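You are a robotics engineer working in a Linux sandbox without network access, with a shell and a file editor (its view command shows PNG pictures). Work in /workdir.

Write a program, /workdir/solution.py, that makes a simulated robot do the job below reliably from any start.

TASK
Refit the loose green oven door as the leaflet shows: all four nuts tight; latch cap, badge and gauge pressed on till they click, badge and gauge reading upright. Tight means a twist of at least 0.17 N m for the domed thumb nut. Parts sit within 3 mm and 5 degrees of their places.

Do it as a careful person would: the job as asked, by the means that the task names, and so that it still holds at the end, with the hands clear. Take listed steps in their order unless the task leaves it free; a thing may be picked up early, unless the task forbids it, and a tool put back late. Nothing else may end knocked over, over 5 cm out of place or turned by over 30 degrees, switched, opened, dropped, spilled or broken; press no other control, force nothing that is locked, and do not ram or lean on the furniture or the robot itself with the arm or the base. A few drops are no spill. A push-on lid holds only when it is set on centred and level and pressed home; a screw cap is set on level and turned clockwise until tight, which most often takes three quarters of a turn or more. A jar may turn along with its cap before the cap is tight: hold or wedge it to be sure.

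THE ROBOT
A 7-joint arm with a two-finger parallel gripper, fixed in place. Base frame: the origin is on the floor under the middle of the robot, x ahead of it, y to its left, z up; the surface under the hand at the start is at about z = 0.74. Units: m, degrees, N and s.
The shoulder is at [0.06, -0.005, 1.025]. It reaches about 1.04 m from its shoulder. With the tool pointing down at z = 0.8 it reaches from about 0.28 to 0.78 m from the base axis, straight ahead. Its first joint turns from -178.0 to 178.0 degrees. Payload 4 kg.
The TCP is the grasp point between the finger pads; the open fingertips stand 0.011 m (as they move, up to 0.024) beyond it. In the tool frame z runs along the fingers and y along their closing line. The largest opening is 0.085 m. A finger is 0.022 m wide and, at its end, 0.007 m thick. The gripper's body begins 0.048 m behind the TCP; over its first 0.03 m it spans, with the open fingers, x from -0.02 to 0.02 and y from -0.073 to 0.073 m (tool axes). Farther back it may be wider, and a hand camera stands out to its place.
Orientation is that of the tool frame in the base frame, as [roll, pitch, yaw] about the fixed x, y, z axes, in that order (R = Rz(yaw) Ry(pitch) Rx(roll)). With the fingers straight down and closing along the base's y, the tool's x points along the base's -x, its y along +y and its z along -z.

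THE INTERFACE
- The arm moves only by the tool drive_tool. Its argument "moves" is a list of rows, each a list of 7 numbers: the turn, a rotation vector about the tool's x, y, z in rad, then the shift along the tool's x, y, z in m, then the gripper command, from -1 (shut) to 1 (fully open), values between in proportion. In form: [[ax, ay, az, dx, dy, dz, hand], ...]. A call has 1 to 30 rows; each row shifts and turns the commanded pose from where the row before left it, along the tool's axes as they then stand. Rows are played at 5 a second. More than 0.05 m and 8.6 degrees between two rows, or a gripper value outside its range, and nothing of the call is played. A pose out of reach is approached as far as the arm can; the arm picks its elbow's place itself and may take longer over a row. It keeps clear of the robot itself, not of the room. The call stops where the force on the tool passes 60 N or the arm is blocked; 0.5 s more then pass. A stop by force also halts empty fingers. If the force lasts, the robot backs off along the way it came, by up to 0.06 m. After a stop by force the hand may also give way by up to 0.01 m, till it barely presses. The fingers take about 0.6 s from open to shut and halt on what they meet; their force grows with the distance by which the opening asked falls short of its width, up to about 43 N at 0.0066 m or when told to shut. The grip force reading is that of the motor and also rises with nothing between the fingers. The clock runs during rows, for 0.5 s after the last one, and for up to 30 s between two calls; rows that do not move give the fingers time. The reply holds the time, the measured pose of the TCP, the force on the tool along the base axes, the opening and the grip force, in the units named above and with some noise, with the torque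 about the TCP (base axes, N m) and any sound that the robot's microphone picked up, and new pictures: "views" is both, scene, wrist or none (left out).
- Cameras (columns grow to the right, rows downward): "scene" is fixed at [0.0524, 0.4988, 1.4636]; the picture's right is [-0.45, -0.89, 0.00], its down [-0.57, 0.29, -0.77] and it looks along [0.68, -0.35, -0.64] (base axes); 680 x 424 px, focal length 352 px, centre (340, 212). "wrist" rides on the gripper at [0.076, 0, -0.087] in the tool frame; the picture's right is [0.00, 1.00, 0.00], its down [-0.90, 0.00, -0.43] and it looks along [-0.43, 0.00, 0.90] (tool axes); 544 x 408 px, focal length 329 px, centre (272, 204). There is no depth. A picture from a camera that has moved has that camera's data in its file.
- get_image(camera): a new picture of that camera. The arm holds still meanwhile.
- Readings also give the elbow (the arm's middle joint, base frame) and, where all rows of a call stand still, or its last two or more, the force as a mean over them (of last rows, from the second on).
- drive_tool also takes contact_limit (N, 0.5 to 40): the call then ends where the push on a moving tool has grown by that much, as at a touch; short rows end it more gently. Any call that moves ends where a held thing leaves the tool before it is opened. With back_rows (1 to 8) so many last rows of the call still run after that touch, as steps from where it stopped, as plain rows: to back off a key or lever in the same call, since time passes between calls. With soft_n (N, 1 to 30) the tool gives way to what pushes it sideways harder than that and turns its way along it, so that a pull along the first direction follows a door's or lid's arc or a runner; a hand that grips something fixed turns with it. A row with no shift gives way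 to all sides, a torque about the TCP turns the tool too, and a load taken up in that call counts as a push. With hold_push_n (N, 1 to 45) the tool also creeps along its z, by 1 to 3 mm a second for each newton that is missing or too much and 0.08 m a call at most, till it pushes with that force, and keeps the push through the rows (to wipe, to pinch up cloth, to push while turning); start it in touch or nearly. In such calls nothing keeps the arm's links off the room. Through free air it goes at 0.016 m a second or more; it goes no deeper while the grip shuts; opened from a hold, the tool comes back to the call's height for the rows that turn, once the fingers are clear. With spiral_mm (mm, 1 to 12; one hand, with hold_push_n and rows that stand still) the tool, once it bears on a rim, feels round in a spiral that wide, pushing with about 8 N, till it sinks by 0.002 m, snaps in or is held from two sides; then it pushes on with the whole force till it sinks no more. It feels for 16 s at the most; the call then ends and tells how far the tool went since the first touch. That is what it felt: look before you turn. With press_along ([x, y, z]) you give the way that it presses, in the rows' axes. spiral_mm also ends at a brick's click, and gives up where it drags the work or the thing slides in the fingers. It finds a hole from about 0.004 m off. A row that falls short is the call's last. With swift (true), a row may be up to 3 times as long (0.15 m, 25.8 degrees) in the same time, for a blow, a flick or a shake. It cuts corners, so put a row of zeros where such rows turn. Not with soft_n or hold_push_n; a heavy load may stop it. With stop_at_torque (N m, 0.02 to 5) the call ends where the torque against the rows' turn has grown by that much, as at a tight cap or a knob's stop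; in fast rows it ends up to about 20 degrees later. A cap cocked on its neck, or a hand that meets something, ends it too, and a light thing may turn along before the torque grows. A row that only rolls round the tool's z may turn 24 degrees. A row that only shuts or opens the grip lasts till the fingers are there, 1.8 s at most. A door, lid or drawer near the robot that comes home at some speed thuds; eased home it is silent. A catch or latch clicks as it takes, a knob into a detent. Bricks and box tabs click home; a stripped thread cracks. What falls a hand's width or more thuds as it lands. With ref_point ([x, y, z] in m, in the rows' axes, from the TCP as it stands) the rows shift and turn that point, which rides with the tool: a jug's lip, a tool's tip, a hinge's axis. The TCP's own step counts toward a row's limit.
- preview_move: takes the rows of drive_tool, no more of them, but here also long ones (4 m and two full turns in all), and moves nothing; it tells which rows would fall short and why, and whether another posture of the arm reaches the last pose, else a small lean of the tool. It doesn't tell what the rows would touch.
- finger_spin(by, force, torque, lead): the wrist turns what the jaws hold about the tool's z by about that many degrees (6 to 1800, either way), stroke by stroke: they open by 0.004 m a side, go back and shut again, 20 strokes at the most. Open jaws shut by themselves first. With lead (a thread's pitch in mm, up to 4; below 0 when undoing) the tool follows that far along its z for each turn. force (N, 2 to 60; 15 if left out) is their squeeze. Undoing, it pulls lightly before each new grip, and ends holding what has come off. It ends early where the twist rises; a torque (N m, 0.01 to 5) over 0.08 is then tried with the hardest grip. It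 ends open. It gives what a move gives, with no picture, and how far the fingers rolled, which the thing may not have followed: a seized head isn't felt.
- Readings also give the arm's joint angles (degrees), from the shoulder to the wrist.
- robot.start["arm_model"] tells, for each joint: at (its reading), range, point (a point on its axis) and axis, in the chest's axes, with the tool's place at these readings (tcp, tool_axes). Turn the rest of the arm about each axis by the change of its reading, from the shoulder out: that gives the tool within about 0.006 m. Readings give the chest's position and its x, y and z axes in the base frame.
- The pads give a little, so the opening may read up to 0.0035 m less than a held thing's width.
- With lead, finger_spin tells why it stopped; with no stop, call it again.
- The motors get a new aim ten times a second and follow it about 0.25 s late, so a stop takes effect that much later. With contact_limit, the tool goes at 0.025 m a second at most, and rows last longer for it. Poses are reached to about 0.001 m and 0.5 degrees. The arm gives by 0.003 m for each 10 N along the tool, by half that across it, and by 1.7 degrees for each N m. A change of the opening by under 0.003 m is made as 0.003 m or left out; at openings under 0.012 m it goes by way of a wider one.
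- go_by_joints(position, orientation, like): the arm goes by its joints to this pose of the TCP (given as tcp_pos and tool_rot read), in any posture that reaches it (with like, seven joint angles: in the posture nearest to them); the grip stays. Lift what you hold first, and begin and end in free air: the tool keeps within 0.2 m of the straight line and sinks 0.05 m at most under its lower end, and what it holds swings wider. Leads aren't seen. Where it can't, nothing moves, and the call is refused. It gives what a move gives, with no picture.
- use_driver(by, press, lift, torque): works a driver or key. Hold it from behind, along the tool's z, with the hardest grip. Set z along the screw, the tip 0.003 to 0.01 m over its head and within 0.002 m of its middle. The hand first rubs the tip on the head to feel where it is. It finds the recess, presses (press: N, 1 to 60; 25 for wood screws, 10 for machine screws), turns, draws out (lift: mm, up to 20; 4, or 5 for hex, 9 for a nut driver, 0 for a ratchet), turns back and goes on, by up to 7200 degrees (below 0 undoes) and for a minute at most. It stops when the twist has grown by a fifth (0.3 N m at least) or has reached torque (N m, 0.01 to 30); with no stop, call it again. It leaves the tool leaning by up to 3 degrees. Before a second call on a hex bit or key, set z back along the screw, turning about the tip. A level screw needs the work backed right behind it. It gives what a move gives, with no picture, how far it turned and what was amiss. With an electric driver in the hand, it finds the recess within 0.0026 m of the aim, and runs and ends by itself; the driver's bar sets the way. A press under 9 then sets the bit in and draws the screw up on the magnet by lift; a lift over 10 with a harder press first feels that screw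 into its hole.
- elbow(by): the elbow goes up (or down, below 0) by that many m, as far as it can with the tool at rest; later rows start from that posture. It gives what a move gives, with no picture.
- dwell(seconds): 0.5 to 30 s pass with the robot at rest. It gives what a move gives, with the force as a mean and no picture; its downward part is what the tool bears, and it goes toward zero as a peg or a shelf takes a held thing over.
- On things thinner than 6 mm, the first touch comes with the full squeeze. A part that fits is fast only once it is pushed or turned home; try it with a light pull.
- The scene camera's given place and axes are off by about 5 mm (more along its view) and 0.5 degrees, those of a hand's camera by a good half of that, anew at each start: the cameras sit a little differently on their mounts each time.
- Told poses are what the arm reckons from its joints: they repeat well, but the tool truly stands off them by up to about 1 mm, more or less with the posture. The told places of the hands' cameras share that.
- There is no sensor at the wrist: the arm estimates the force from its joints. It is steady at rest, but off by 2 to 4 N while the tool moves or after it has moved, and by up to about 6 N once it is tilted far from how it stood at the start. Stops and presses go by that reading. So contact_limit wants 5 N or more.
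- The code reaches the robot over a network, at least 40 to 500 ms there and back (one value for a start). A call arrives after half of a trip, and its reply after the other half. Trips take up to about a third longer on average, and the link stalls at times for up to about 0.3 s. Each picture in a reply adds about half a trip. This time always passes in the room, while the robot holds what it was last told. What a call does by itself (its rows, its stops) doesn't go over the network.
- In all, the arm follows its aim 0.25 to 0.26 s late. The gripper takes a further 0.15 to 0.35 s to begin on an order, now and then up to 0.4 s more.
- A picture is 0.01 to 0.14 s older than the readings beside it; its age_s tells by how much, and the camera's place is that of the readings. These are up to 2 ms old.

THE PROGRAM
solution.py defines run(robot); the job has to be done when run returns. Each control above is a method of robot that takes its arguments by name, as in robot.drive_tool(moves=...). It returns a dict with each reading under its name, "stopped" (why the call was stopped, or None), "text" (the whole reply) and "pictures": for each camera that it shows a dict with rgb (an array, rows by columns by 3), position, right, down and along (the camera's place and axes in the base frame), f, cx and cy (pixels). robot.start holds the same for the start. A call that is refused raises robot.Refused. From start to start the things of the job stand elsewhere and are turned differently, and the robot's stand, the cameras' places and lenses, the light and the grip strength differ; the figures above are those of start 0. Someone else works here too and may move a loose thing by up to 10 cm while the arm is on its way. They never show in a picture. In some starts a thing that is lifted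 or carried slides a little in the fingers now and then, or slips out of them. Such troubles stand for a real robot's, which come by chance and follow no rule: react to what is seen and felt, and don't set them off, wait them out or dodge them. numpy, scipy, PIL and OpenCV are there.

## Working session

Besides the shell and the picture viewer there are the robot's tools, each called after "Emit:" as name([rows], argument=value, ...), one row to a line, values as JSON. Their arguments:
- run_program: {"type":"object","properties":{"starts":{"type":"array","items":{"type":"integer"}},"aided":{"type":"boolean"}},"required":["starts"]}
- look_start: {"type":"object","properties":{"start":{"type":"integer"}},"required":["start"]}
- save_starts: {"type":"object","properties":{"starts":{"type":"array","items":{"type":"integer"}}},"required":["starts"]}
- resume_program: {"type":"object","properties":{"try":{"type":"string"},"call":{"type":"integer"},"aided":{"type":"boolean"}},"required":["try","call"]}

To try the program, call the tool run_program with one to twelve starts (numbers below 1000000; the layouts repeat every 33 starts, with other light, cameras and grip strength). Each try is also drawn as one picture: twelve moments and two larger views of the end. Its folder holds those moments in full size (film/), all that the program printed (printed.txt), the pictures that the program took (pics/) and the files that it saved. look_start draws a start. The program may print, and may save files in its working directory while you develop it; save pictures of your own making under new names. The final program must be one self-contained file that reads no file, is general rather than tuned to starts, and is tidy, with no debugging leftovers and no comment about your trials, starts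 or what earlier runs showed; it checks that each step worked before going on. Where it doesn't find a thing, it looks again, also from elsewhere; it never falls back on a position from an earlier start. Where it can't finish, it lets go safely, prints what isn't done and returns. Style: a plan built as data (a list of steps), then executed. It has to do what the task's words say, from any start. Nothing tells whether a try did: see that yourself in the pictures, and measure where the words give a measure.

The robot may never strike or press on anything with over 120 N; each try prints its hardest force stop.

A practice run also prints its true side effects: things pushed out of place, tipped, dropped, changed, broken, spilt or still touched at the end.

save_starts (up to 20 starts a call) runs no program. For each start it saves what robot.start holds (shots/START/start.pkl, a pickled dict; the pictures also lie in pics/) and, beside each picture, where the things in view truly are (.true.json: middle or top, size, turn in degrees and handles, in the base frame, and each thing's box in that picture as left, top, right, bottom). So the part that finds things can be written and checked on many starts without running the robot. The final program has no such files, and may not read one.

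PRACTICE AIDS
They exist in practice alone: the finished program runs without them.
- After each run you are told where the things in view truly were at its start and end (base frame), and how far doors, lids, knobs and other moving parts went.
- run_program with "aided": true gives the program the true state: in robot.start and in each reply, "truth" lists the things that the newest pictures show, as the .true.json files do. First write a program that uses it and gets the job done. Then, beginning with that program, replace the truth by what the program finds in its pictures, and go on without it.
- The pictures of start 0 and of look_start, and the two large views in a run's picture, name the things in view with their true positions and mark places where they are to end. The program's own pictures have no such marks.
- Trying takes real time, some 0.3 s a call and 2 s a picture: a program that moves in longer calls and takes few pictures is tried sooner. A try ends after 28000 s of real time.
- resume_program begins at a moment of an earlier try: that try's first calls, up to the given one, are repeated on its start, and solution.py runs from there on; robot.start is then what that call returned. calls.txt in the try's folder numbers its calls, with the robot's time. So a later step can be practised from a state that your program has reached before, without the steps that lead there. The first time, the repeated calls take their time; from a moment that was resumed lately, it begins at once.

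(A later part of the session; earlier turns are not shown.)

Emit:
run_program(starts=[1035,1037,1038,1039,1040,1041,1042,1043,1044,1046,1049,1053], aided=false)

```text
start 1035: the program ran to its end; ended at 1490 s after 316 calls; force stops 0; side effects: none; picture: runs/043_start1035/film.png
truly, at the start (base frame, m): hinge strap middle [0.51, -0.313, 0.751], turned 5.0 degrees; hinge strap middle [0.698, -0.382, 0.751], turned 18.0 degrees; handle pillar middle [0.755, 0.305, 0.753], turned 52.0 degrees; handle pillar middle [0.391, 0.198, 0.753], turned 33.0 degrees; handle bar middle [0.674, 0.194, 0.745], turned 12.0 degrees; latch bush middle [0.41, 0.146, 0.744], turned 56.0 degrees; latch bar middle [0.526, 0.273, 0.757], turned -41.0 degrees; domed thumb nut middle [0.378, -0.312, 0.749], turned -109.0 degrees; domed thumb nut middle [0.579, -0.415, 0.749], turned 114.0 degrees; domed thumb nut middle [0.309, -0.275, 0.749], turned -82.0 degrees; domed thumb nut middle [0.315, -0.379, 0.749], turned 115.0 degrees; latch cap middle [0.307, -0.065, 0.747], turned -37.0 degrees; name badge middle [0.38, 0.344, 0.745], turned -168.0 degrees; heat gauge middle [0.298, 0.112, 0.749], turned 165.0 degrees; loose oven door middle [0.475, -0.08, 0.78], turned -90.0 degrees; leaflet middle [0.749, -0.073, 0.873], turned -90.0 degrees
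truly, at the end (base frame, m): hinge strap middle [0.399, -0.233, 0.785], turned -91.0 degrees; hinge strap middle [0.55, -0.233, 0.785], turned -90.0 degrees; handle pillar middle [0.501, -0.008, 0.787], turned 2.0 degrees; handle bar middle [0.5, 0.041, 0.805], turned -90.0 degrees; latch bar middle [0.415, 0.069, 0.799], turned -90.0 degrees; domed thumb nut middle [0.5, -0.008, 0.82], turned 85.0 degrees; domed thumb nut middle [0.55, -0.215, 0.795], turned 84.0 degrees; domed thumb nut middle [0.4, -0.215, 0.795], turned 44.0 degrees; latch cap middle [0.415, 0.015, 0.798], turned -98.0 degrees; name badge middle [0.39, -0.105, 0.779], turned -90.0 degrees; heat gauge middle [0.545, -0.105, 0.783], turned -90.0 degrees; loose oven door middle [0.475, -0.08, 0.78], turned -90.0 degrees; leaflet middle [0.749, -0.073, 0.873], turned -90.0 degrees
The door is refitted.

start 1037: the program ran to its end; ended at 1440 s after 298 calls; force stops 0; side effects: none; picture: runs/043_start1037/film.png
truly, at the start (base frame, m): hinge strap middle [0.62, -0.231, 0.751], turned -125.0 degrees; hinge strap middle [0.347, -0.178, 0.751], turned -176.0 degrees; handle pillar middle [0.507, 0.511, 0.753], turned 33.0 degrees; handle pillar middle [0.321, 0.458, 0.753], turned 77.0 degrees; handle bar middle [0.516, 0.303, 0.745], turned -5.0 degrees; latch bush middle [0.393, 0.315, 0.744], turned 168.0 degrees; latch bar middle [0.549, 0.392, 0.757], turned -8.0 degrees; domed thumb nut middle [0.346, -0.246, 0.749], turned 65.0 degrees; domed thumb nut middle [0.514, -0.265, 0.749], turned 81.0 degrees; domed thumb nut middle [0.297, -0.236, 0.749], turned 120.0 degrees; domed thumb nut middle [0.302, 0.065, 0.749], turned -122.0 degrees; latch cap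 middle [0.662, 0.441, 0.747], turned 63.0 degrees; name badge middle [0.408, 0.389, 0.745], turned 41.0 degrees; heat gauge middle [0.581, 0.461, 0.749], turned 172.0 degrees; model hotplate lid middle [0.45, -0.36, 0.746], turned -87.0 degrees; model wallpaper wall middle [0.616, -0.465, 0.843], turned -90.0 degrees
truly, at the end (base frame, m): hinge strap middle [0.549, -0.084, 0.785], turned -90.0 degrees; hinge strap middle [0.4, -0.084, 0.785], turned -90.0 degrees; handle pillar middle [0.501, 0.142, 0.787], turned 8.0 degrees; handle pillar middle [0.5, 0.242, 0.787], turned 46.0 degrees; handle bar middle [0.499, 0.192, 0.805], turned -90.0 degrees; latch bush middle [0.415, 0.166, 0.778], turned 119.0 degrees; latch bar middle [0.416, 0.218, 0.799], turned -90.0 degrees; domed thumb nut middle [0.5, 0.242, 0.82], turned 39.0 degrees; domed thumb nut middle [0.4, -0.065, 0.795], turned 0.0 degrees; domed thumb nut middle [0.5, 0.142, 0.82], turned 76.0 degrees; domed thumb nut middle [0.55, -0.065, 0.795], turned 114.0 degrees; latch cap middle [0.415, 0.165, 0.798], turned 140.0 degrees; name badge middle [0.39, 0.045, 0.779], turned -90.0 degrees; heat gauge middle [0.545, 0.045, 0.783], turned -90.0 degrees; loose oven door middle [0.475, 0.07, 0.78], turned -90.0 degrees; leaflet middle [0.73, 0.089, 0.873], turned -89.0 degrees
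The door is refitted.

start 1038: the program ran to its end; ended at 1505 s after 344 calls; force stops 0; side effects: none; picture: runs/043_start1038/film.png
truly, at the start (base frame, m): hinge strap middle [0.395, -0.315, 0.751], turned 3.0 degrees; hinge strap middle [0.487, -0.404, 0.751], turned 7.0 degrees; handle pillar middle [0.243, -0.088, 0.753], turned 84.0 degrees; handle pillar middle [0.487, 0.319, 0.753], turned -31.0 degrees; handle bar middle [0.501, 0.17, 0.745], turned -1.0 degrees; latch bush middle [0.256, 0.103, 0.744], turned 92.0 degrees; latch bar middle [0.561, 0.236, 0.757], turned 15.0 degrees; domed thumb nut middle [0.525, -0.335, 0.749], turned -42.0 degrees; domed thumb nut middle [0.24, -0.316, 0.749], turned -104.0 degrees; domed thumb nut middle [0.359, -0.422, 0.749], turned 97.0 degrees; domed thumb nut middle [0.39, -0.464, 0.749], turned -176.0 degrees; latch cap middle [0.239, -0.041, 0.747], turned 124.0 degrees; name badge middle [0.278, 0.178, 0.745], turned -160.0 degrees; heat gauge middle [0.338, 0.321, 0.749], turned 168.0 degrees; model hotplate lid middle [0.33, -0.51, 0.746], turned -88.0 degrees; model hotplate lid middle [0.4, -0.51, 0.746], turned -87.0 degrees
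truly, at the end (base frame, m): hinge strap middle [0.35, -0.234, 0.785], turned -90.0 degrees; hinge strap middle [0.5, -0.234, 0.785], turned -90.0 degrees; handle pillar middle [0.451, -0.009, 0.787], turned 59.0 degrees; handle pillar middle [0.451, 0.092, 0.787], turned -49.0 degrees; handle bar middle [0.45, 0.041, 0.805], turned -91.0 degrees; latch bar middle [0.365, 0.068, 0.799], turned -90.0 degrees; domed thumb nut middle [0.45, -0.008, 0.82], turned -74.0 degrees; domed thumb nut middle [0.45, 0.092, 0.82], turned 45.0 degrees; domed thumb nut middle [0.35, -0.215, 0.795], turned 21.0 degrees; domed thumb nut middle [0.5, -0.215, 0.795], turned -91.0 degrees; latch cap middle [0.365, 0.015, 0.798], turned -147.0 degrees; name badge middle [0.34, -0.105, 0.779], turned -90.0 degrees; heat gauge middle [0.495, -0.105, 0.783], turned -90.0 degrees; loose oven door middle [0.425, -0.08, 0.78], turned -90.0 degrees; leaflet middle [0.694, -0.053, 0.873], turned -89.0 degrees
The door is refitted.

start 1039: the program ran to its end; ended at 1985 s after 459 calls; force stops 0; side effects: none; picture: runs/043_start1039/film.png
truly, at the start (base frame, m): hinge strap middle [0.516, -0.157, 0.751], turned 2.0 degrees; hinge strap middle [0.748, -0.192, 0.751], turned 11.0 degrees; handle pillar middle [0.359, 0.324, 0.753], turned -92.0 degrees; handle pillar middle [0.352, 0.228, 0.753], turned -172.0 degrees; handle bar middle [0.56, 0.386, 0.745], turned -9.0 degrees; latch bush middle [0.414, 0.365, 0.744], turned 107.0 degrees; latch bar middle [0.526, 0.505, 0.757], turned -127.0 degrees; domed thumb nut middle [0.606, -0.275, 0.749], turned -99.0 degrees; domed thumb nut middle [0.382, -0.302, 0.749], turned 100.0 degrees; domed thumb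 nut middle [0.511, -0.224, 0.749], turned 95.0 degrees; domed thumb nut middle [0.388, -0.111, 0.749], turned 57.0 degrees; latch cap middle [0.635, 0.458, 0.747], turned -18.0 degrees; name badge middle [0.746, 0.443, 0.745], turned -105.0 degrees; heat gauge middle [0.426, 0.46, 0.749], turned 160.0 degrees; loose oven door middle [0.525, 0.12, 0.78], turned -90.0 degrees; leaflet middle [0.786, 0.093, 0.873], turned -89.0 degrees
truly, at the end (base frame, m): hinge strap middle [0.45, -0.034, 0.785], turned -90.0 degrees; hinge strap middle [0.601, -0.034, 0.785], turned -90.0 degrees; handle pillar middle [0.551, 0.192, 0.787], turned -70.0 degrees; handle bar middle [0.55, 0.241, 0.805], turned -90.0 degrees; latch bar middle [0.466, 0.268, 0.799], turned -90.0 degrees; domed thumb nut middle [0.45, -0.015, 0.795], turned -133.0 degrees; domed thumb nut middle [0.55, 0.292, 0.82], turned 86.0 degrees; domed thumb nut middle [0.55, 0.192, 0.82], turned -113.0 degrees; domed thumb nut middle [0.6, -0.015, 0.795], turned 77.0 degrees; latch cap middle [0.465, 0.215, 0.798], turned 46.0 degrees; name badge middle [0.44, 0.095, 0.779], turned -90.0 degrees; heat gauge middle [0.595, 0.095, 0.783], turned -91.0 degrees; loose oven door middle [0.525, 0.12, 0.78], turned -90.0 degrees; leaflet middle [0.786, 0.093, 0.873], turned -89.0 degrees
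upper hinge strap: the arm was stopped on its way: stopped in row 8: the held thing left the tool; the commanded pose is now the measured one
outer nut on the handle: the arm was stopped on its way: stopped in row 5: the held thing left the tool; the commanded pose is now the measured one
outer nut on the handle: the arm was stopped on its way: stopped in row 4: the held thing left the tool; the commanded pose is now the measured one
inner nut on the handle: the arm was stopped on its way: stopped in row 6: the held thing left the tool; the commanded pose is now the measured one
inner nut on the handle: the arm was stopped on its way: stopped in row 4: the held thing left the tool; the commanded pose is now the measured one
The door is refitted.

start 1040: the program ran to its end; ended at 1653 s after 369 calls; force stops 0; side effects: none; picture: runs/043_start1040/film.png
truly, at the start (base frame, m): hinge strap middle [0.615, -0.2, 0.751], turned -1.0 degrees; hinge strap middle [0.593, -0.272, 0.751], turned 165.0 degrees; handle pillar middle [0.406, 0.369, 0.753], turned -36.0 degrees; handle pillar middle [0.354, 0.389, 0.753], turned 143.0 degrees; handle bar middle [0.56, 0.333, 0.745], turned -6.0 degrees; latch bush middle [0.425, 0.417, 0.744], turned 69.0 degrees; latch bar middle [0.756, 0.403, 0.757], turned -55.0 degrees; domed thumb nut middle [0.455, -0.278, 0.749], turned -99.0 degrees; domed thumb nut middle [0.358, -0.109, 0.749], turned 3.0 degrees; domed thumb nut middle [0.361, 0.067, 0.749], turned -97.0 degrees; domed thumb nut middle [0.358, -0.047, 0.749], turned 171.0 degrees; latch cap middle [0.34, 0.486, 0.747], turned 58.0 degrees; name badge middle [0.52, 0.43, 0.745], turned -116.0 degrees; heat gauge middle [0.437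, 0.316, 0.749], turned 85.0 degrees; loose oven door middle [0.525, 0.07, 0.78], turned -90.0 degrees; leaflet middle [0.79, 0.089, 0.873], turned -92.0 degrees
truly, at the end (base frame, m): hinge strap middle [0.451, -0.084, 0.785], turned -90.0 degrees; hinge strap middle [0.6, -0.084, 0.785], turned -90.0 degrees; handle pillar middle [0.551, 0.142, 0.787], turned -110.0 degrees; handle pillar middle [0.55, 0.241, 0.787], turned 135.0 degrees; handle bar middle [0.551, 0.193, 0.805], turned -90.0 degrees; latch bar middle [0.466, 0.217, 0.799], turned -90.0 degrees; domed thumb nut middle [0.55, 0.242, 0.82], turned 44.0 degrees; domed thumb nut middle [0.55, 0.142, 0.82], turned -87.0 degrees; domed thumb nut middle [0.6, -0.065, 0.795], turned 154.0 degrees; domed thumb nut middle [0.45, -0.065, 0.795], turned 50.0 degrees; latch cap middle [0.465, 0.165, 0.798], turned -70.0 degrees; name badge middle [0.44, 0.045, 0.779], turned -90.0 degrees; heat gauge middle [0.595, 0.045, 0.783], turned -90.0 degrees; loose oven door middle [0.525, 0.07, 0.78], turned -90.0 degrees; leaflet middle [0.79, 0.089, 0.873], turned -92.0 degrees
latch bar: the arm was stopped on its way: stopped in row 4: the held thing left the tool; the commanded pose is now the measured one
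The door is refitted.

start 1041: the program ran to its end; ended at 1809 s after 450 calls; force stops 0; side effects: none; picture: runs/043_start1041/film.png
truly, at the start (base frame, m): hinge strap middle [0.675, 0.224, 0.751], turned 38.0 degrees; hinge strap middle [0.848, 0.306, 0.751], turned 156.0 degrees; handle pillar middle [0.23, 0.448, 0.753], turned -96.0 degrees; handle pillar middle [0.172, 0.388, 0.753], turned -56.0 degrees; handle bar middle [0.312, 0.538, 0.745], turned -136.0 degrees; latch bar middle [0.361, 0.685, 0.757], turned 31.0 degrees; domed thumb nut middle [0.631, 0.099, 0.749], turned 120.0 degrees; domed thumb nut middle [0.774, 0.176, 0.749], turned -127.0 degrees; domed thumb nut middle [0.529, 0.017, 0.749], turned 154.0 degrees; domed thumb nut middle [0.664, 0.022, 0.749], turned 140.0 degrees; latch cap middle [0.109, 0.478, 0.747], turned -164.0 degrees; name badge middle [0.236, 0.658, 0.745], turned 123.0 degrees; heat gauge middle [0.141, 0.629, 0.749], turned -119.0 degrees; loose oven door middle [0.463, 0.35, 0.78], turned -45.0 degrees
truly, at the end (base frame, m): hinge strap middle [0.519, 0.189, 0.785], turned -45.0 degrees; hinge strap middle [0.625, 0.295, 0.785], turned -45.0 degrees; handle pillar middle [0.43, 0.419, 0.787], turned -32.0 degrees; handle pillar middle [0.359, 0.49, 0.787], turned -103.0 degrees; handle bar middle [0.396, 0.454, 0.805], turned -45.0 degrees; latch bush middle [0.354, 0.376, 0.778], turned 110.0 degrees; latch bar middle [0.316, 0.413, 0.799], turned -45.0 degrees; domed thumb nut middle [0.43, 0.419, 0.82], turned -151.0 degrees; domed thumb nut middle [0.506, 0.202, 0.795], turned 27.0 degrees; domed thumb nut middle [0.359, 0.49, 0.82], turned 106.0 degrees; domed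 thumb nut middle [0.612, 0.308, 0.795], turned -59.0 degrees; latch cap middle [0.354, 0.375, 0.798], turned -106.0 degrees; name badge middle [0.421, 0.272, 0.779], turned -45.0 degrees; heat gauge middle [0.53, 0.382, 0.783], turned -45.0 degrees; loose oven door middle [0.463, 0.35, 0.78], turned -45.0 degrees; leaflet middle [0.62, 0.561, 0.873], turned -46.0 degrees
nut on the upper strap: the arm was stopped on its way: stopped in row 5: the held thing left the tool; the commanded pose is now the measured one
nut on the upper strap: the arm was stopped on its way: stopped in row 9: the held thing left the tool; the commanded pose is now the measured one
outer pillar: the arm was stopped on its way: stopped in row 5: the held thing left the tool; the commanded pose is now the measured one
inner nut on the handle: the arm was stopped on its way: stopped in row 5: the held thing left the tool; the commanded pose is now the measured one
The door is refitted.

start 1042: the program ran to its end; ended at 1508 s after 325 calls; force stops 0; side effects: none; picture: runs/043_start1042/film.png
truly, at the start (base frame, m): hinge strap middle [0.54, -0.166, 0.751], turned -1.0 degrees; hinge strap middle [0.503, -0.252, 0.751], turned -28.0 degrees; handle pillar middle [0.54, 0.386, 0.753], turned -163.0 degrees; handle pillar middle [0.403, 0.359, 0.753], turned 9.0 degrees; handle bar middle [0.649, 0.315, 0.745], turned -11.0 degrees; latch bush middle [0.292, 0.296, 0.744], turned 173.0 degrees; latch bar middle [0.473, 0.387, 0.757], turned 89.0 degrees; domed thumb nut middle [0.39, -0.16, 0.749], turned -105.0 degrees; domed thumb nut middle [0.296, -0.264, 0.749], turned -30.0 degrees; domed thumb nut middle [0.32, -0.207, 0.749], turned 21.0 degrees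; domed thumb nut middle [0.293, 0.013, 0.749], turned 131.0 degrees; latch cap middle [0.341, 0.31, 0.747], turned 75.0 degrees; name badge middle [0.665, 0.433, 0.745], turned 77.0 degrees; heat gauge middle [0.386, 0.416, 0.749], turned 53.0 degrees
truly, at the end (base frame, m): hinge strap middle [0.551, -0.085, 0.785], turned -90.0 degrees; hinge strap middle [0.4, -0.084, 0.785], turned -90.0 degrees; handle pillar middle [0.501, 0.241, 0.787], turned 179.0 degrees; handle pillar middle [0.501, 0.141, 0.787], turned -49.0 degrees; handle bar middle [0.5, 0.191, 0.805], turned -91.0 degrees; latch bar middle [0.416, 0.218, 0.799], turned -90.0 degrees; domed thumb nut middle [0.5, 0.142, 0.82], turned -21.0 degrees; domed thumb nut middle [0.55, -0.066, 0.795], turned -3.0 degrees; domed thumb nut middle [0.501, 0.242, 0.82], turned -10.0 degrees; domed thumb nut middle [0.4, -0.065, 0.795], turned 10.0 degrees; latch cap middle [0.415, 0.165, 0.798], turned 56.0 degrees; name badge middle [0.39, 0.045, 0.779], turned -90.0 degrees; heat gauge middle [0.545, 0.044, 0.783], turned -90.0 degrees; loose oven door middle [0.475, 0.07, 0.78], turned -90.0 degrees; leaflet middle [0.731, -0.043, 0.873], turned -91.0 degrees
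The door is refitted.

start 1043: the program ran to its end; ended at 1508 s after 308 calls; force stops 0; side effects: none; picture: runs/043_start1043/film.png
truly, at the start (base frame, m): hinge strap middle [0.531, -0.325, 0.751], turned -14.0 degrees; hinge strap middle [0.544, -0.395, 0.751], turned -2.0 degrees; handle pillar middle [0.51, 0.336, 0.753], turned -94.0 degrees; handle pillar middle [0.576, 0.328, 0.753], turned -57.0 degrees; handle bar middle [0.553, 0.167, 0.745], turned -1.0 degrees; latch bush middle [0.384, 0.171, 0.744], turned 83.0 degrees; latch bar middle [0.519, 0.212, 0.757], turned -3.0 degrees; domed thumb nut middle [0.302, -0.272, 0.749], turned 18.0 degrees; domed thumb nut middle [0.628, -0.443, 0.749], turned -21.0 degrees; domed thumb nut middle [0.334, -0.37, 0.749], turned 32.0 degrees; domed thumb nut middle [0.698, -0.376, 0.749], turned -120.0 degrees; latch cap middle [0.315, 0.179, 0.747], turned 22.0 degrees; name badge middle [0.653, 0.306, 0.745], turned 53.0 degrees; heat gauge middle [0.337, 0.321, 0.749], turned 67.0 degrees; loose oven door middle [0.475, -0.08, 0.78], turned -90.0 degrees; leaflet middle [0.736, -0.008, 0.873], turned -90.0 degrees
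truly, at the end (base frame, m): hinge strap middle [0.401, -0.234, 0.785], turned -90.0 degrees; hinge strap middle [0.55, -0.234, 0.785], turned -90.0 degrees; handle pillar middle [0.5, -0.009, 0.787], turned -125.0 degrees; handle pillar middle [0.501, 0.092, 0.787], turned -75.0 degrees; handle bar middle [0.5, 0.041, 0.805], turned -90.0 degrees; latch bush middle [0.416, 0.015, 0.778], turned 26.0 degrees; latch bar middle [0.416, 0.068, 0.799], turned -90.0 degrees; domed thumb nut middle [0.55, -0.215, 0.795], turned 31.0 degrees; domed thumb nut middle [0.5, 0.092, 0.82], turned -19.0 degrees; domed thumb nut middle [0.5, -0.008, 0.82], turned -30.0 degrees; domed thumb nut middle [0.4, -0.215, 0.795], turned 141.0 degrees; latch cap middle [0.415, 0.015, 0.798], turned -97.0 degrees; name badge middle [0.39, -0.105, 0.779], turned -90.0 degrees; heat gauge middle [0.545, -0.105, 0.783], turned -90.0 degrees; loose oven door middle [0.475, -0.08, 0.78], turned -90.0 degrees; leaflet middle [0.736, -0.008, 0.873], turned -90.0 degrees
The door is refitted.

start 1044: the program ran to its end; ended at 1623 s after 357 calls; force stops 0; side effects: none; picture: runs/043_start1044/film.png
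truly, at the start (base frame, m): hinge strap middle [0.544, -0.18, 0.751], turned 0.0 degrees; hinge strap middle [0.558, -0.274, 0.751], turned 11.0 degrees; handle pillar middle [0.284, 0.235, 0.753], turned -154.0 degrees; handle pillar middle [0.306, 0.359, 0.753], turned 113.0 degrees; handle bar middle [0.414, 0.422, 0.745], turned -144.0 degrees; latch bush middle [0.312, 0.133, 0.744], turned -80.0 degrees; latch bar middle [0.607, 0.393, 0.757], turned 3.0 degrees; domed thumb nut middle [0.571, -0.339, 0.749], turned 76.0 degrees; domed thumb nut middle [0.311, -0.026, 0.749], turned -178.0 degrees; domed thumb nut middle [0.403, -0.298, 0.749], turned 91.0 degrees; domed thumb nut middle [0.365, -0.217, 0.749], turned 135.0 degrees; latch cap middle [0.645, 0.335, 0.747], turned 24.0 degrees; name badge middle [0.627, 0.45, 0.745], turned 0.0 degrees; heat gauge middle [0.503, 0.312, 0.749], turned -142.0 degrees; loose oven door middle [0.475, 0.07, 0.78], turned -90.0 degrees
truly, at the end (base frame, m): hinge strap middle [0.401, -0.084, 0.785], turned -90.0 degrees; hinge strap middle [0.549, -0.083, 0.785], turned -91.0 degrees; handle pillar middle [0.501, 0.142, 0.787], turned 64.0 degrees; handle bar middle [0.501, 0.193, 0.805], turned -90.0 degrees; latch bar middle [0.416, 0.218, 0.799], turned -90.0 degrees; domed thumb nut middle [0.55, -0.065, 0.795], turned 75.0 degrees; domed thumb nut middle [0.501, 0.142, 0.82], turned -72.0 degrees; domed thumb nut middle [0.4, -0.065, 0.795], turned 14.0 degrees; domed thumb nut middle [0.501, 0.242, 0.82], turned -96.0 degrees; latch cap middle [0.416, 0.165, 0.798], turned -25.0 degrees; name badge middle [0.391, 0.045, 0.779], turned -90.0 degrees; heat gauge middle [0.546, 0.045, 0.783], turned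 -90.0 degrees; loose oven door middle [0.476, 0.07, 0.78], turned -90.0 degrees; leaflet middle [0.733, 0.065, 0.873], turned -91.0 degrees
upper hinge strap: the arm was stopped on its way: stopped in row 5: the held thing left the tool; the commanded pose is now the measured one
handle bar: it is the wrong way round
The door is refitted.

start 1046: the program ran to its end; ended at 1762 s after 402 calls; force stops 0; side effects: none; picture: runs/043_start1046/film.png
truly, at the start (base frame, m): hinge strap middle [0.594, 0.062, 0.751], turned -43.0 degrees; hinge strap middle [0.748, 0.171, 0.751], turned -138.0 degrees; handle pillar middle [0.194, 0.548, 0.753], turned -67.0 degrees; handle pillar middle [0.228, 0.405, 0.753], turned 92.0 degrees; handle bar middle [0.141, 0.584, 0.745], turned 23.0 degrees; latch bush middle [0.318, 0.304, 0.744], turned -147.0 degrees; latch bar middle [0.299, 0.649, 0.757], turned 57.0 degrees; domed thumb nut middle [0.365, 0.268, 0.749], turned 101.0 degrees; domed thumb nut middle [0.583, 0.195, 0.749], turned -49.0 degrees; latch cap middle [0.269, 0.379, 0.747], turned 41.0 degrees; name badge middle [0.307, 0.786, 0.745], turned 44.0 degrees; heat gauge middle [0.224, 0.672, 0.749], turned -78.0 degrees
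truly, at the end (base frame, m): hinge strap middle [0.626, 0.365, 0.785], turned -45.0 degrees; hinge strap middle [0.519, 0.259, 0.785], turned -45.0 degrees; handle pillar middle [0.431, 0.489, 0.787], turned -91.0 degrees; handle pillar middle [0.36, 0.56, 0.787], turned 95.0 degrees; handle bar middle [0.396, 0.525, 0.805], turned -45.0 degrees; latch bush middle [0.355, 0.445, 0.778], turned -135.0 degrees; latch bar middle [0.317, 0.483, 0.799], turned -45.0 degrees; domed thumb nut middle [0.612, 0.378, 0.795], turned 172.0 degrees; domed thumb nut middle [0.43, 0.489, 0.82], turned 115.0 degrees; domed thumb nut middle [0.36, 0.56, 0.82], turned -61.0 degrees; domed thumb nut middle [0.506, 0.272, 0.795], turned -136.0 degrees; latch cap middle [0.354, 0.445, 0.798], turned -18.0 degrees; name badge middle [0.421, 0.343, 0.779], turned -45.0 degrees; heat gauge middle [0.531, 0.453, 0.783], turned -42.0 degrees; loose oven door middle [0.464, 0.421, 0.78], turned -45.0 degrees; leaflet middle [0.627, 0.623, 0.873], turned -44.0 degrees
lower hinge strap: the arm was stopped on its way: stopped in row 7: the held thing left the tool; the commanded pose is now the measured one
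name badge: the arm was stopped on its way: stopped in row 4: the held thing left the tool; the commanded pose is now the measured one
The door is refitted.

start 1049: the program ran to its end; ended at 1464 s after 303 calls; force stops 0; side effects: none; picture: runs/043_start1049/film.png
truly, at the start (base frame, m): hinge strap middle [0.632, -0.349, 0.751], turned -120.0 degrees; hinge strap middle [0.424, -0.396, 0.751], turned -174.0 degrees; handle pillar middle [0.299, 0.251, 0.753], turned 15.0 degrees; handle pillar middle [0.381, 0.337, 0.753], turned 119.0 degrees; handle bar middle [0.329, 0.201, 0.745], turned 179.0 degrees; latch bush middle [0.352, 0.251, 0.744], turned 96.0 degrees; latch bar middle [0.557, 0.25, 0.757], turned -27.0 degrees; domed thumb nut middle [0.444, -0.313, 0.749], turned -2.0 degrees; domed thumb nut middle [0.312, -0.205, 0.749], turned -92.0 degrees; domed thumb nut middle [0.306, -0.306, 0.749], turned 165.0 degrees; domed thumb nut middle [0.288, -0.018, 0.749], turned -26.0 degrees; latch cap middle [0.443, 0.352, 0.747], turned -77.0 degrees; name badge middle [0.666, 0.33, 0.745], turned -76.0 degrees; heat gauge middle [0.511, 0.334, 0.749], turned 0.0 degrees; loose oven door middle [0.475, -0.03, 0.78], turned -90.0 degrees; leaflet middle [0.736, -0.013, 0.873], turned -91.0 degrees
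truly, at the end (base frame, m): hinge strap middle [0.401, -0.183, 0.785], turned -90.0 degrees; hinge strap middle [0.551, -0.183, 0.785], turned -90.0 degrees; handle pillar middle [0.501, 0.043, 0.787], turned -39.0 degrees; handle bar middle [0.501, 0.092, 0.805], turned -90.0 degrees; latch bar middle [0.415, 0.117, 0.799], turned -90.0 degrees; domed thumb nut middle [0.55, -0.165, 0.795], turned -61.0 degrees; domed thumb nut middle [0.5, 0.142, 0.82], turned 10.0 degrees; domed thumb nut middle [0.5, 0.042, 0.82], turned -73.0 degrees; domed thumb nut middle [0.4, -0.165, 0.795], turned 37.0 degrees; latch cap middle [0.415, 0.065, 0.798], turned 174.0 degrees; name badge middle [0.39, -0.055, 0.779], turned -90.0 degrees; heat gauge middle [0.545, -0.055, 0.783], turned -90.0 degrees; loose oven door middle [0.475, -0.03, 0.78], turned -90.0 degrees; leaflet middle [0.736, -0.013, 0.873], turned -91.0 degrees
The door is refitted.

start 1053: the program ran to its end; ended at 1434 s after 306 calls; force stops 0; side effects: none; picture: runs/043_start1053/film.png
truly, at the start (base frame, m): hinge strap middle [0.489, -0.281, 0.751], turned -8.0 degrees; hinge strap middle [0.491, -0.35, 0.751], turned -6.0 degrees; handle pillar middle [0.242, 0.289, 0.753], turned -8.0 degrees; handle pillar middle [0.637, 0.198, 0.753], turned -137.0 degrees; handle bar middle [0.496, 0.195, 0.745], turned 3.0 degrees; latch bush middle [0.286, 0.283, 0.744], turned -80.0 degrees; latch bar middle [0.502, 0.307, 0.757], turned -20.0 degrees; domed thumb nut middle [0.32, -0.345, 0.749], turned 74.0 degrees; domed thumb nut middle [0.391, -0.407, 0.749], turned -128.0 degrees; domed thumb nut middle [0.252, -0.114, 0.749], turned 131.0 degrees; domed thumb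 nut middle [0.322, -0.27, 0.749], turned 69.0 degrees; latch cap middle [0.696, 0.263, 0.747], turned -177.0 degrees; name badge middle [0.37, 0.246, 0.745], turned -116.0 degrees; heat gauge middle [0.439, 0.397, 0.749], turned 106.0 degrees; loose oven door middle [0.425, -0.03, 0.78], turned -90.0 degrees; leaflet middle [0.679, -0.074, 0.873], turned -90.0 degrees
truly, at the end (base frame, m): hinge strap middle [0.501, -0.184, 0.785], turned -90.0 degrees; hinge strap middle [0.351, -0.184, 0.785], turned -90.0 degrees; handle pillar middle [0.451, 0.042, 0.787], turned -63.0 degrees; handle pillar middle [0.451, 0.141, 0.787], turned 137.0 degrees; handle bar middle [0.451, 0.092, 0.805], turned -91.0 degrees; latch bar middle [0.366, 0.118, 0.799], turned -90.0 degrees; domed thumb nut middle [0.35, -0.165, 0.795], turned 3.0 degrees; domed thumb nut middle [0.45, 0.142, 0.82], turned -118.0 degrees; domed thumb nut middle [0.5, -0.165, 0.795], turned -170.0 degrees; domed thumb nut middle [0.45, 0.042, 0.82], turned 165.0 degrees; latch cap middle [0.365, 0.065, 0.798], turned 136.0 degrees; name badge middle [0.34, -0.055, 0.779], turned -90.0 degrees; heat gauge middle [0.495, -0.055, 0.783], turned -90.0 degrees; loose oven door middle [0.425, -0.03, 0.78], turned -90.0 degrees; leaflet middle [0.679, -0.074, 0.873], turned -90.0 degrees
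The door is refitted.
```

```bash
cd /workdir && cmp solution.py tmp/solution_039.py && echo same; ls runs/043_start1035/ ; ls runs/043_start1035/pics/*_wrist.png | tail -30; tail -40 runs/043_start1035/printed.txt; cat /tmp/pics.py
```

```text
same
calls.txt
film
film.png
pics
printed.txt
solution.py
runs/043_start1035/pics/196_wrist.png
runs/043_start1035/pics/205_wrist.png
runs/043_start1035/pics/206_wrist.png
runs/043_start1035/pics/210_wrist.png
runs/043_start1035/pics/216_wrist.png
runs/043_start1035/pics/217_wrist.png
runs/043_start1035/pics/218_wrist.png
runs/043_start1035/pics/222_wrist.png
runs/043_start1035/pics/227_wrist.png
runs/043_start1035/pics/229_wrist.png
runs/043_start1035/pics/231_wrist.png
runs/043_start1035/pics/242_wrist.png
runs/043_start1035/pics/243_wrist.png
runs/043_start1035/pics/247_wrist.png
runs/043_start1035/pics/252_wrist.png
runs/043_start1035/pics/253_wrist.png
runs/043_start1035/pics/254_wrist.png
runs/043_start1035/pics/262_wrist.png
runs/043_start1035/pics/263_wrist.png
runs/043_start1035/pics/287_wrist.png
runs/043_start1035/pics/289_wrist.png
runs/043_start1035/pics/305_wrist.png
runs/043_start1035/pics/329_wrist.png
runs/043_start1035/pics/330_wrist.png
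runs/043_start1035/pics/334_wrist.png
runs/043_start1035/pics/344_wrist.png
runs/043_start1035/pics/345_wrist.png
runs/043_start1035/pics/346_wrist.png
runs/043_start1035/pics/350_wrist.png
runs/043_start1035/pics/364_wrist.png
The door is refitted.
import sys,cv2,glob,numpy as np
run=sys.argv[1]; cols=int(sys.argv[2]); sc=float(sys.argv[3]); ids=[int(a) for a in sys.argv[4:]]
ims=[]
for i in ids:
    im=cv2.imread(f'/workdir/runs/{run}/pics/{i:03d}_wrist.png'); im=(255*(im/255.)**0.75).astype(np.uint8)
    im=cv2.resize(im,None,fx=sc,fy=sc,interpolation=cv2.INTER_AREA if sc<1 else cv2.INTER_CUBIC)
    cv2.putText(im,str(i),(4,16),0,0.6,(0,255,255),2); ims.append(im)
while len(ims)%cols: ims.append(np.zeros_like(ims[0]))
cv2.imwrite('/workdir/tmp/a.png',np.vstack([np.hstack(ims[k:k+cols]) for k in range(0,len(ims),cols)]))
```

```bash
cd /workdir && tail -70 runs/043_start1035/calls.txt | cut -c1-200; python /tmp/pics.py 043_start1035 3 1 329 330 334 344 345 346 350 364
```

```text
247 1148.1 s drive_tool
248 1148.5 s preview_move
249 1152.5 s drive_tool
250 1154.2 s drive_tool
251 1156.0 s drive_tool
252 1157.7 s drive_tool
253 1159.5 s drive_tool
254 1161.0 s drive_tool
255 1163.5 s drive_tool
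256 1165.6 s drive_tool
257 1166.8 s drive_tool
258 1170.0 s drive_tool
259 1171.3 s drive_tool
260 1175.5 s drive_tool
261 1176.8 s drive_tool
262 1178.7 s drive_tool
263 1180.2 s drive_tool
264 1201.2 s finger_spin
265 1222.1 s finger_spin
266 1252.3 s finger_spin
267 1273.2 s finger_spin
268 1303.3 s finger_spin
269 1324.2 s finger_spin
270 1354.0 s finger_spin
271 1375.2 s finger_spin
272 1397.2 s finger_spin
273 1398.5 s drive_tool
274 1400.1 s drive_tool
275 1401.4 s drive_tool
276 1403.1 s drive_tool
277 1405.7 s drive_tool
278 1407.1 s drive_tool
279 1408.8 s drive_tool
280 1412.5 s drive_tool
281 1416.2 s drive_tool
282 1418.5 s drive_tool
283 1421.0 s drive_tool
284 1422.9 s drive_tool
285 1427.6 s drive_tool
286 1430.2 s drive_tool
287 1432.1 s drive_tool
288 1433.8 s drive_tool
289 1435.6 s drive_tool
290 1437.2 s drive_tool
291 1439.1 s drive_tool
292 1440.9 s drive_tool
293 1442.6 s drive_tool
294 1443.8 s drive_tool
295 1445.5 s drive_tool
296 1450.3 s drive_tool
297 1453.0 s drive_tool
298 1455.7 s drive_tool
299 1458.2 s drive_tool
300 1460.1 s drive_tool
301 1464.3 s drive_tool
302 1465.9 s drive_tool
303 1467.8 s drive_tool
304 1469.3 s drive_tool
305 1471.1 s drive_tool
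306 1472.8 s drive_tool
307 1474.6 s drive_tool
308 1476.2 s drive_tool
309 1478.1 s drive_tool
310 1479.9 s drive_tool
311 1481.6 s drive_tool
312 1482.8 s drive_tool
313 1484.6 s elbow
314 1486.5 s drive_tool
315 1488.0 s dwell
316 1489.5 s drive_tool
```

View /workdir/runs/043_start1035/film.png

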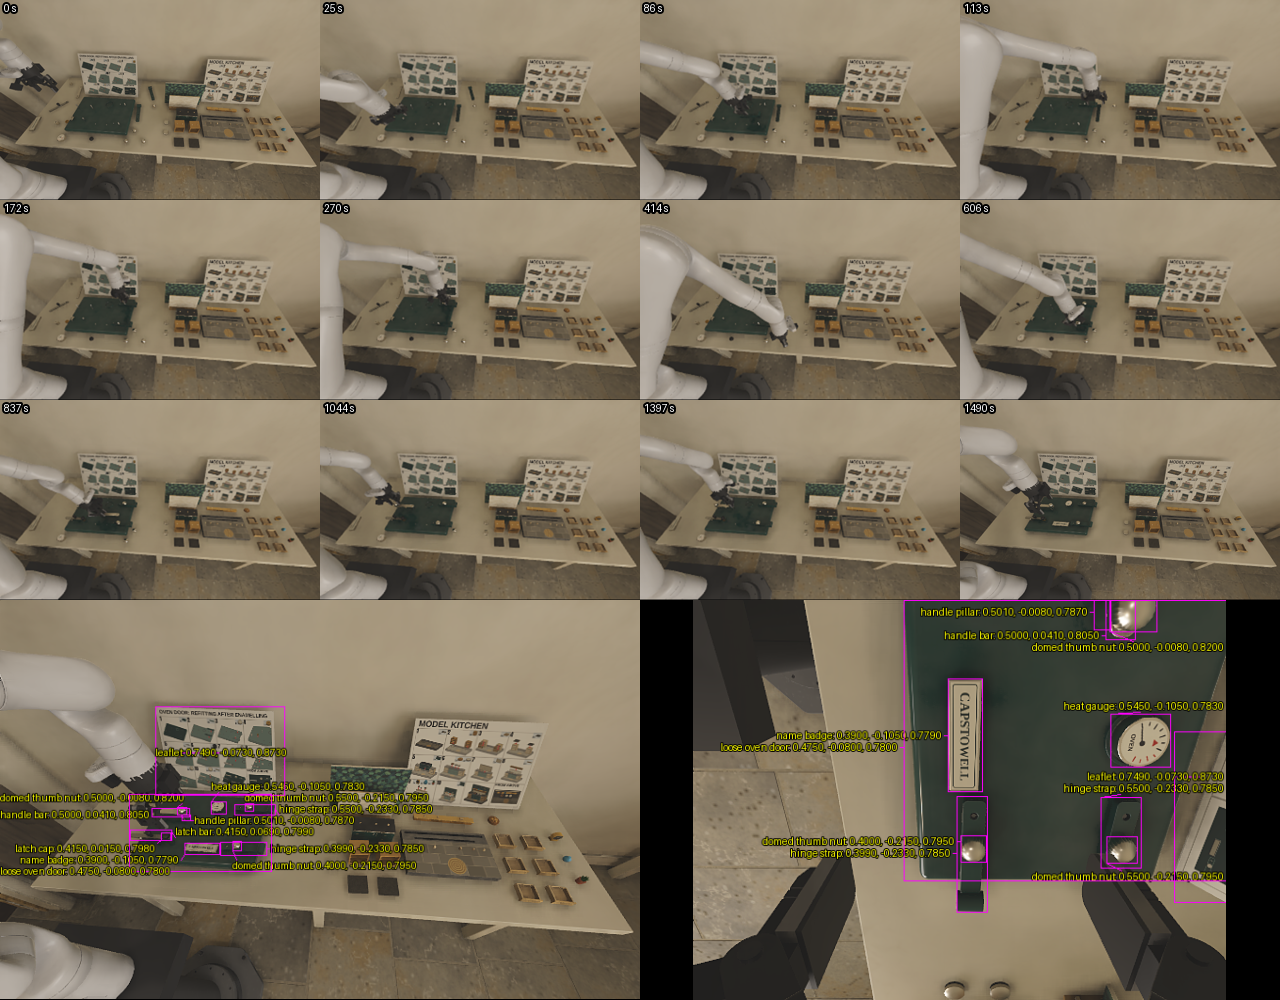

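View /workdir/tmp/a.png

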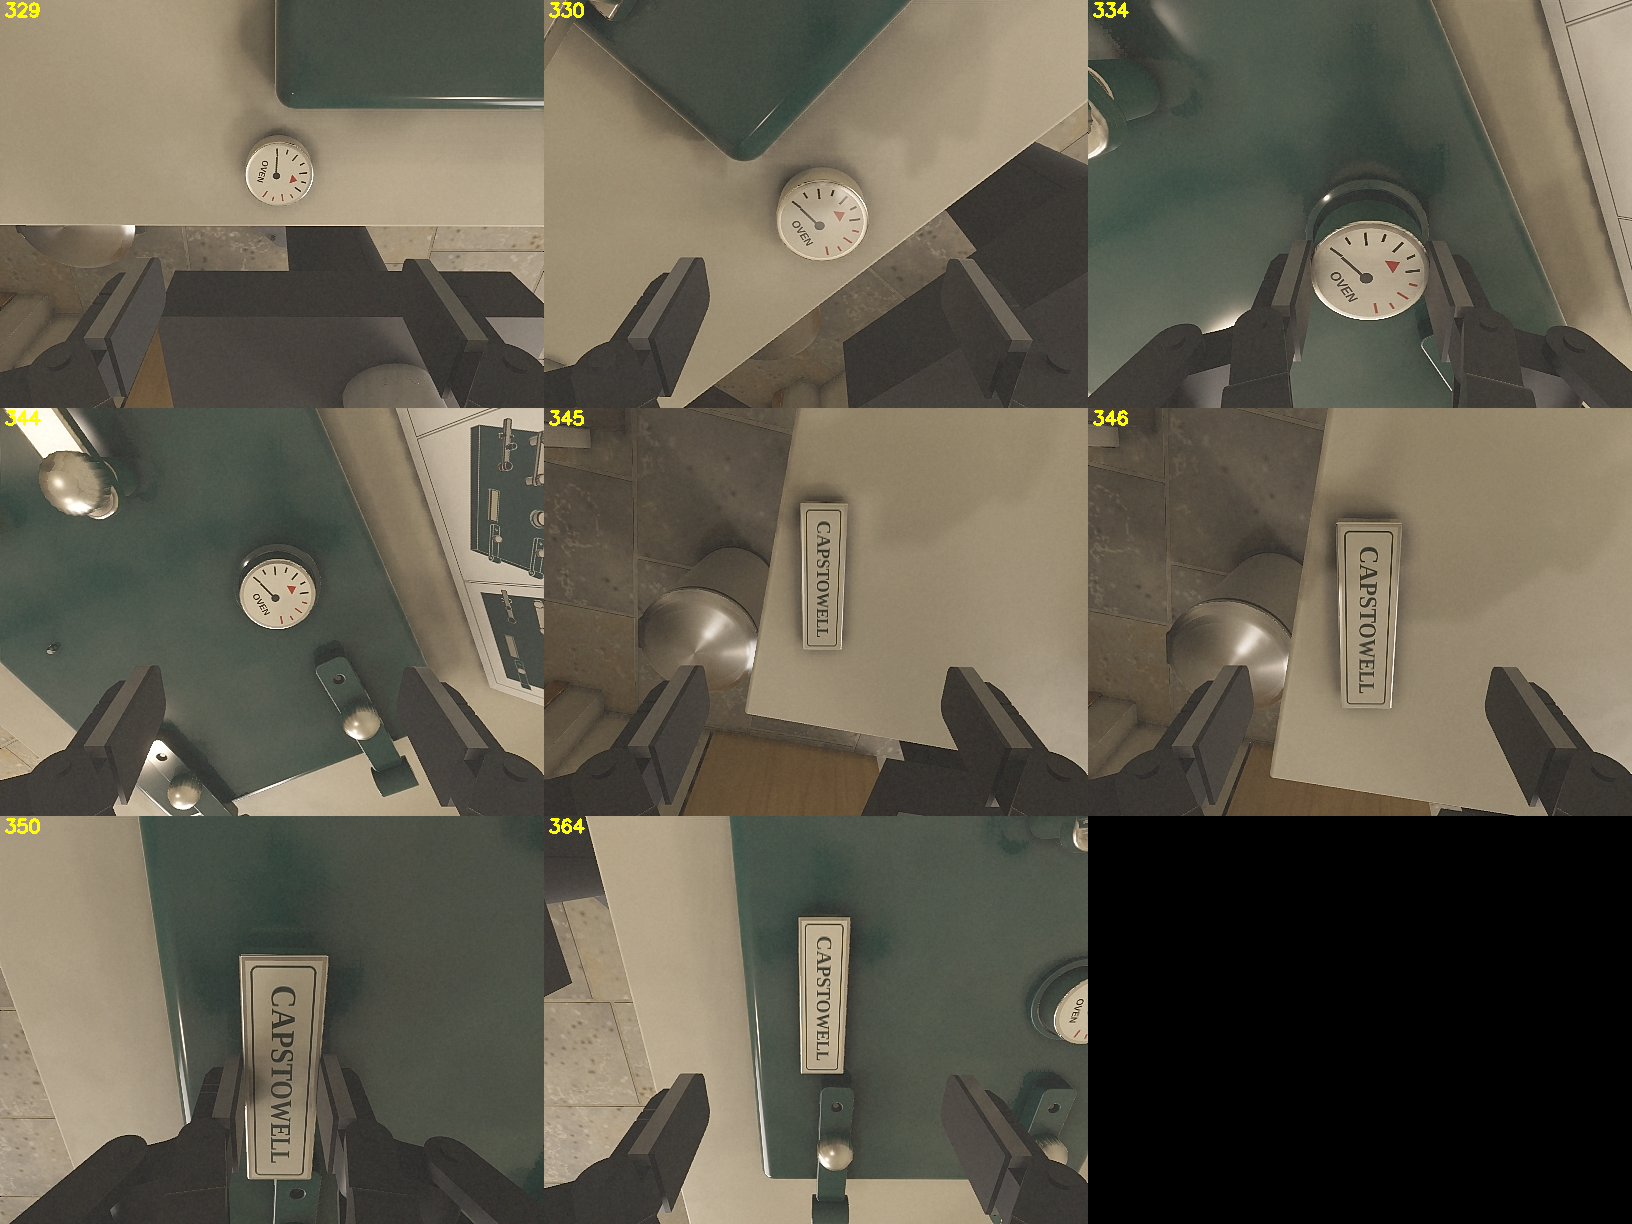

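```bash
cd /workdir && python /tmp/pics.py 043_start1035 3 1 252 254 262 263 287 289 305; ls runs/043_start1035/pics | tail -24; ls runs/043_start1035/film
```

```text
263_wrist.json
263_wrist.png
287_wrist.json
287_wrist.png
289_wrist.json
289_wrist.png
305_wrist.json
305_wrist.png
329_wrist.json
329_wrist.png
330_wrist.json
330_wrist.png
334_wrist.json
334_wrist.png
344_wrist.json
344_wrist.png
345_wrist.json
345_wrist.png
346_wrist.json
346_wrist.png
350_wrist.json
350_wrist.png
364_wrist.json
364_wrist.png
00_0s.png
01_25s.png
02_86s.png
03_113s.png
04_172s.png
05_270s.png
06_414s.png
07_606s.png
08_837s.png
09_1044s.png
10_1397s.png
11_1490s.png
```

View /workdir/tmp/a.png

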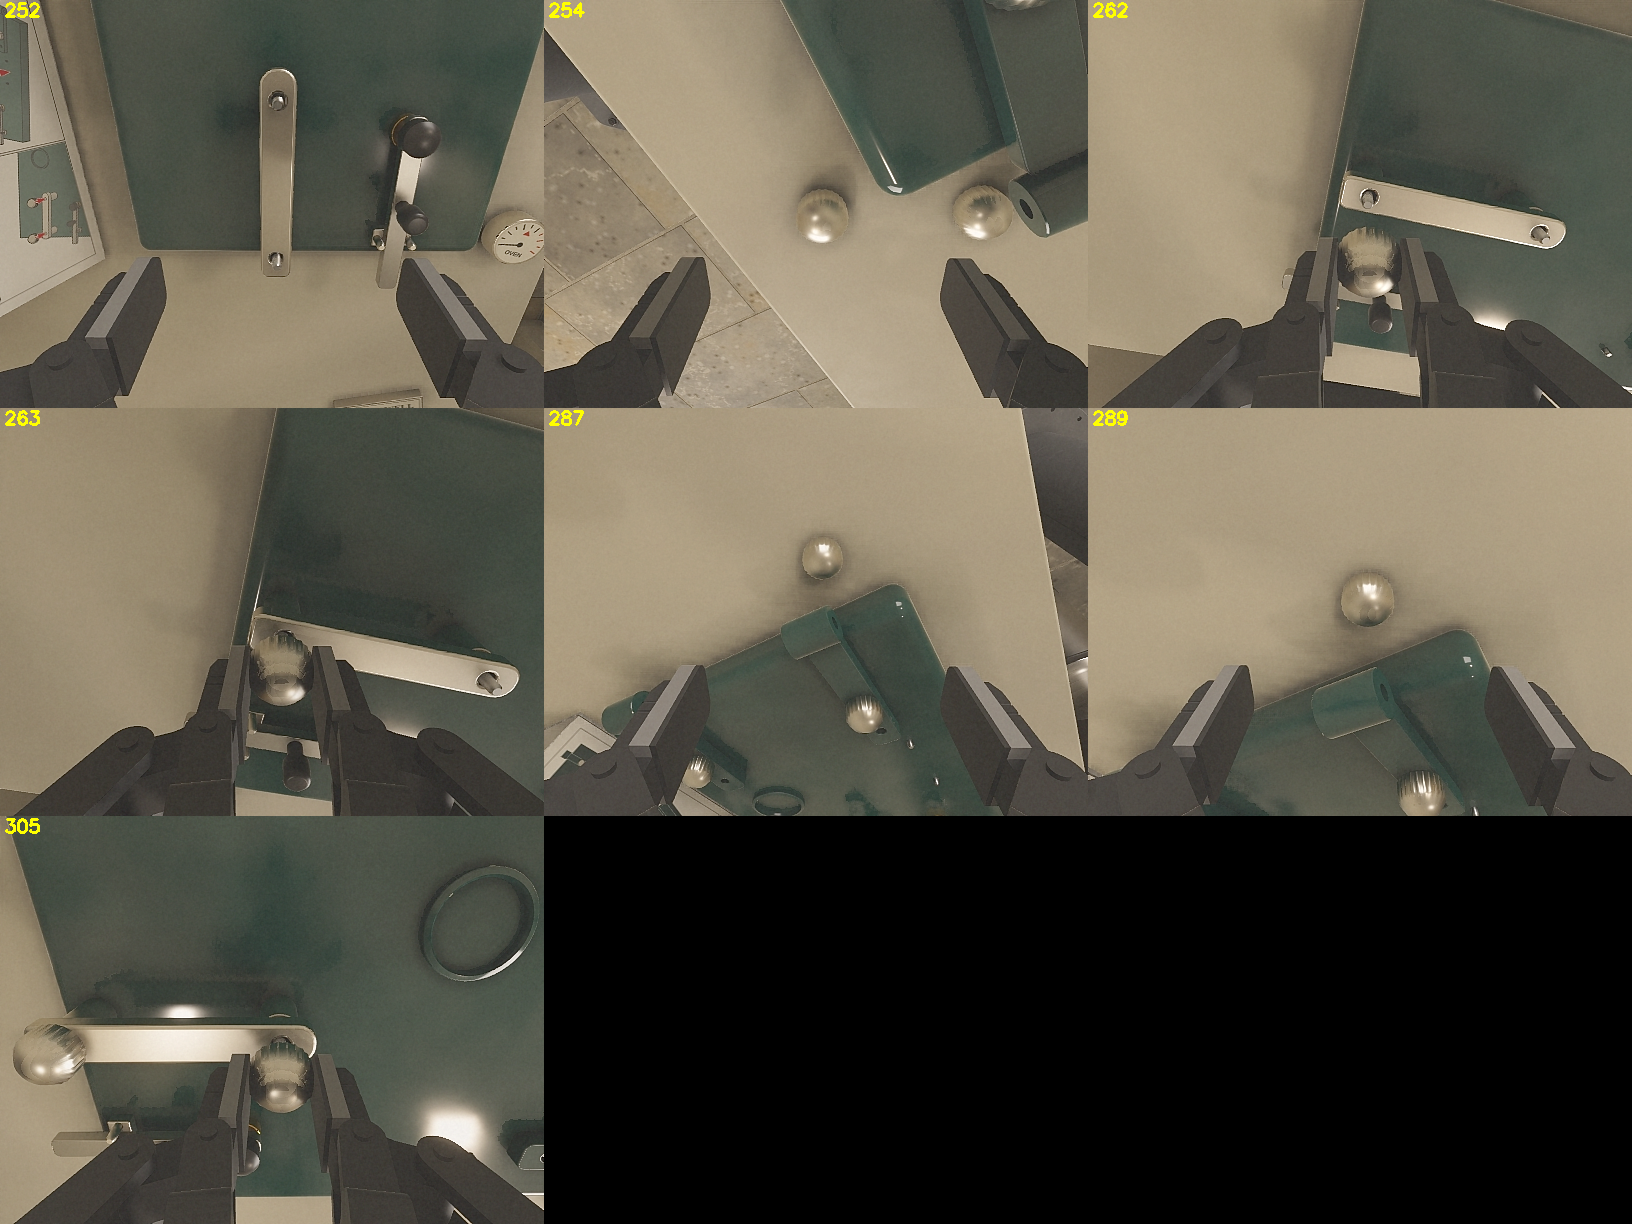

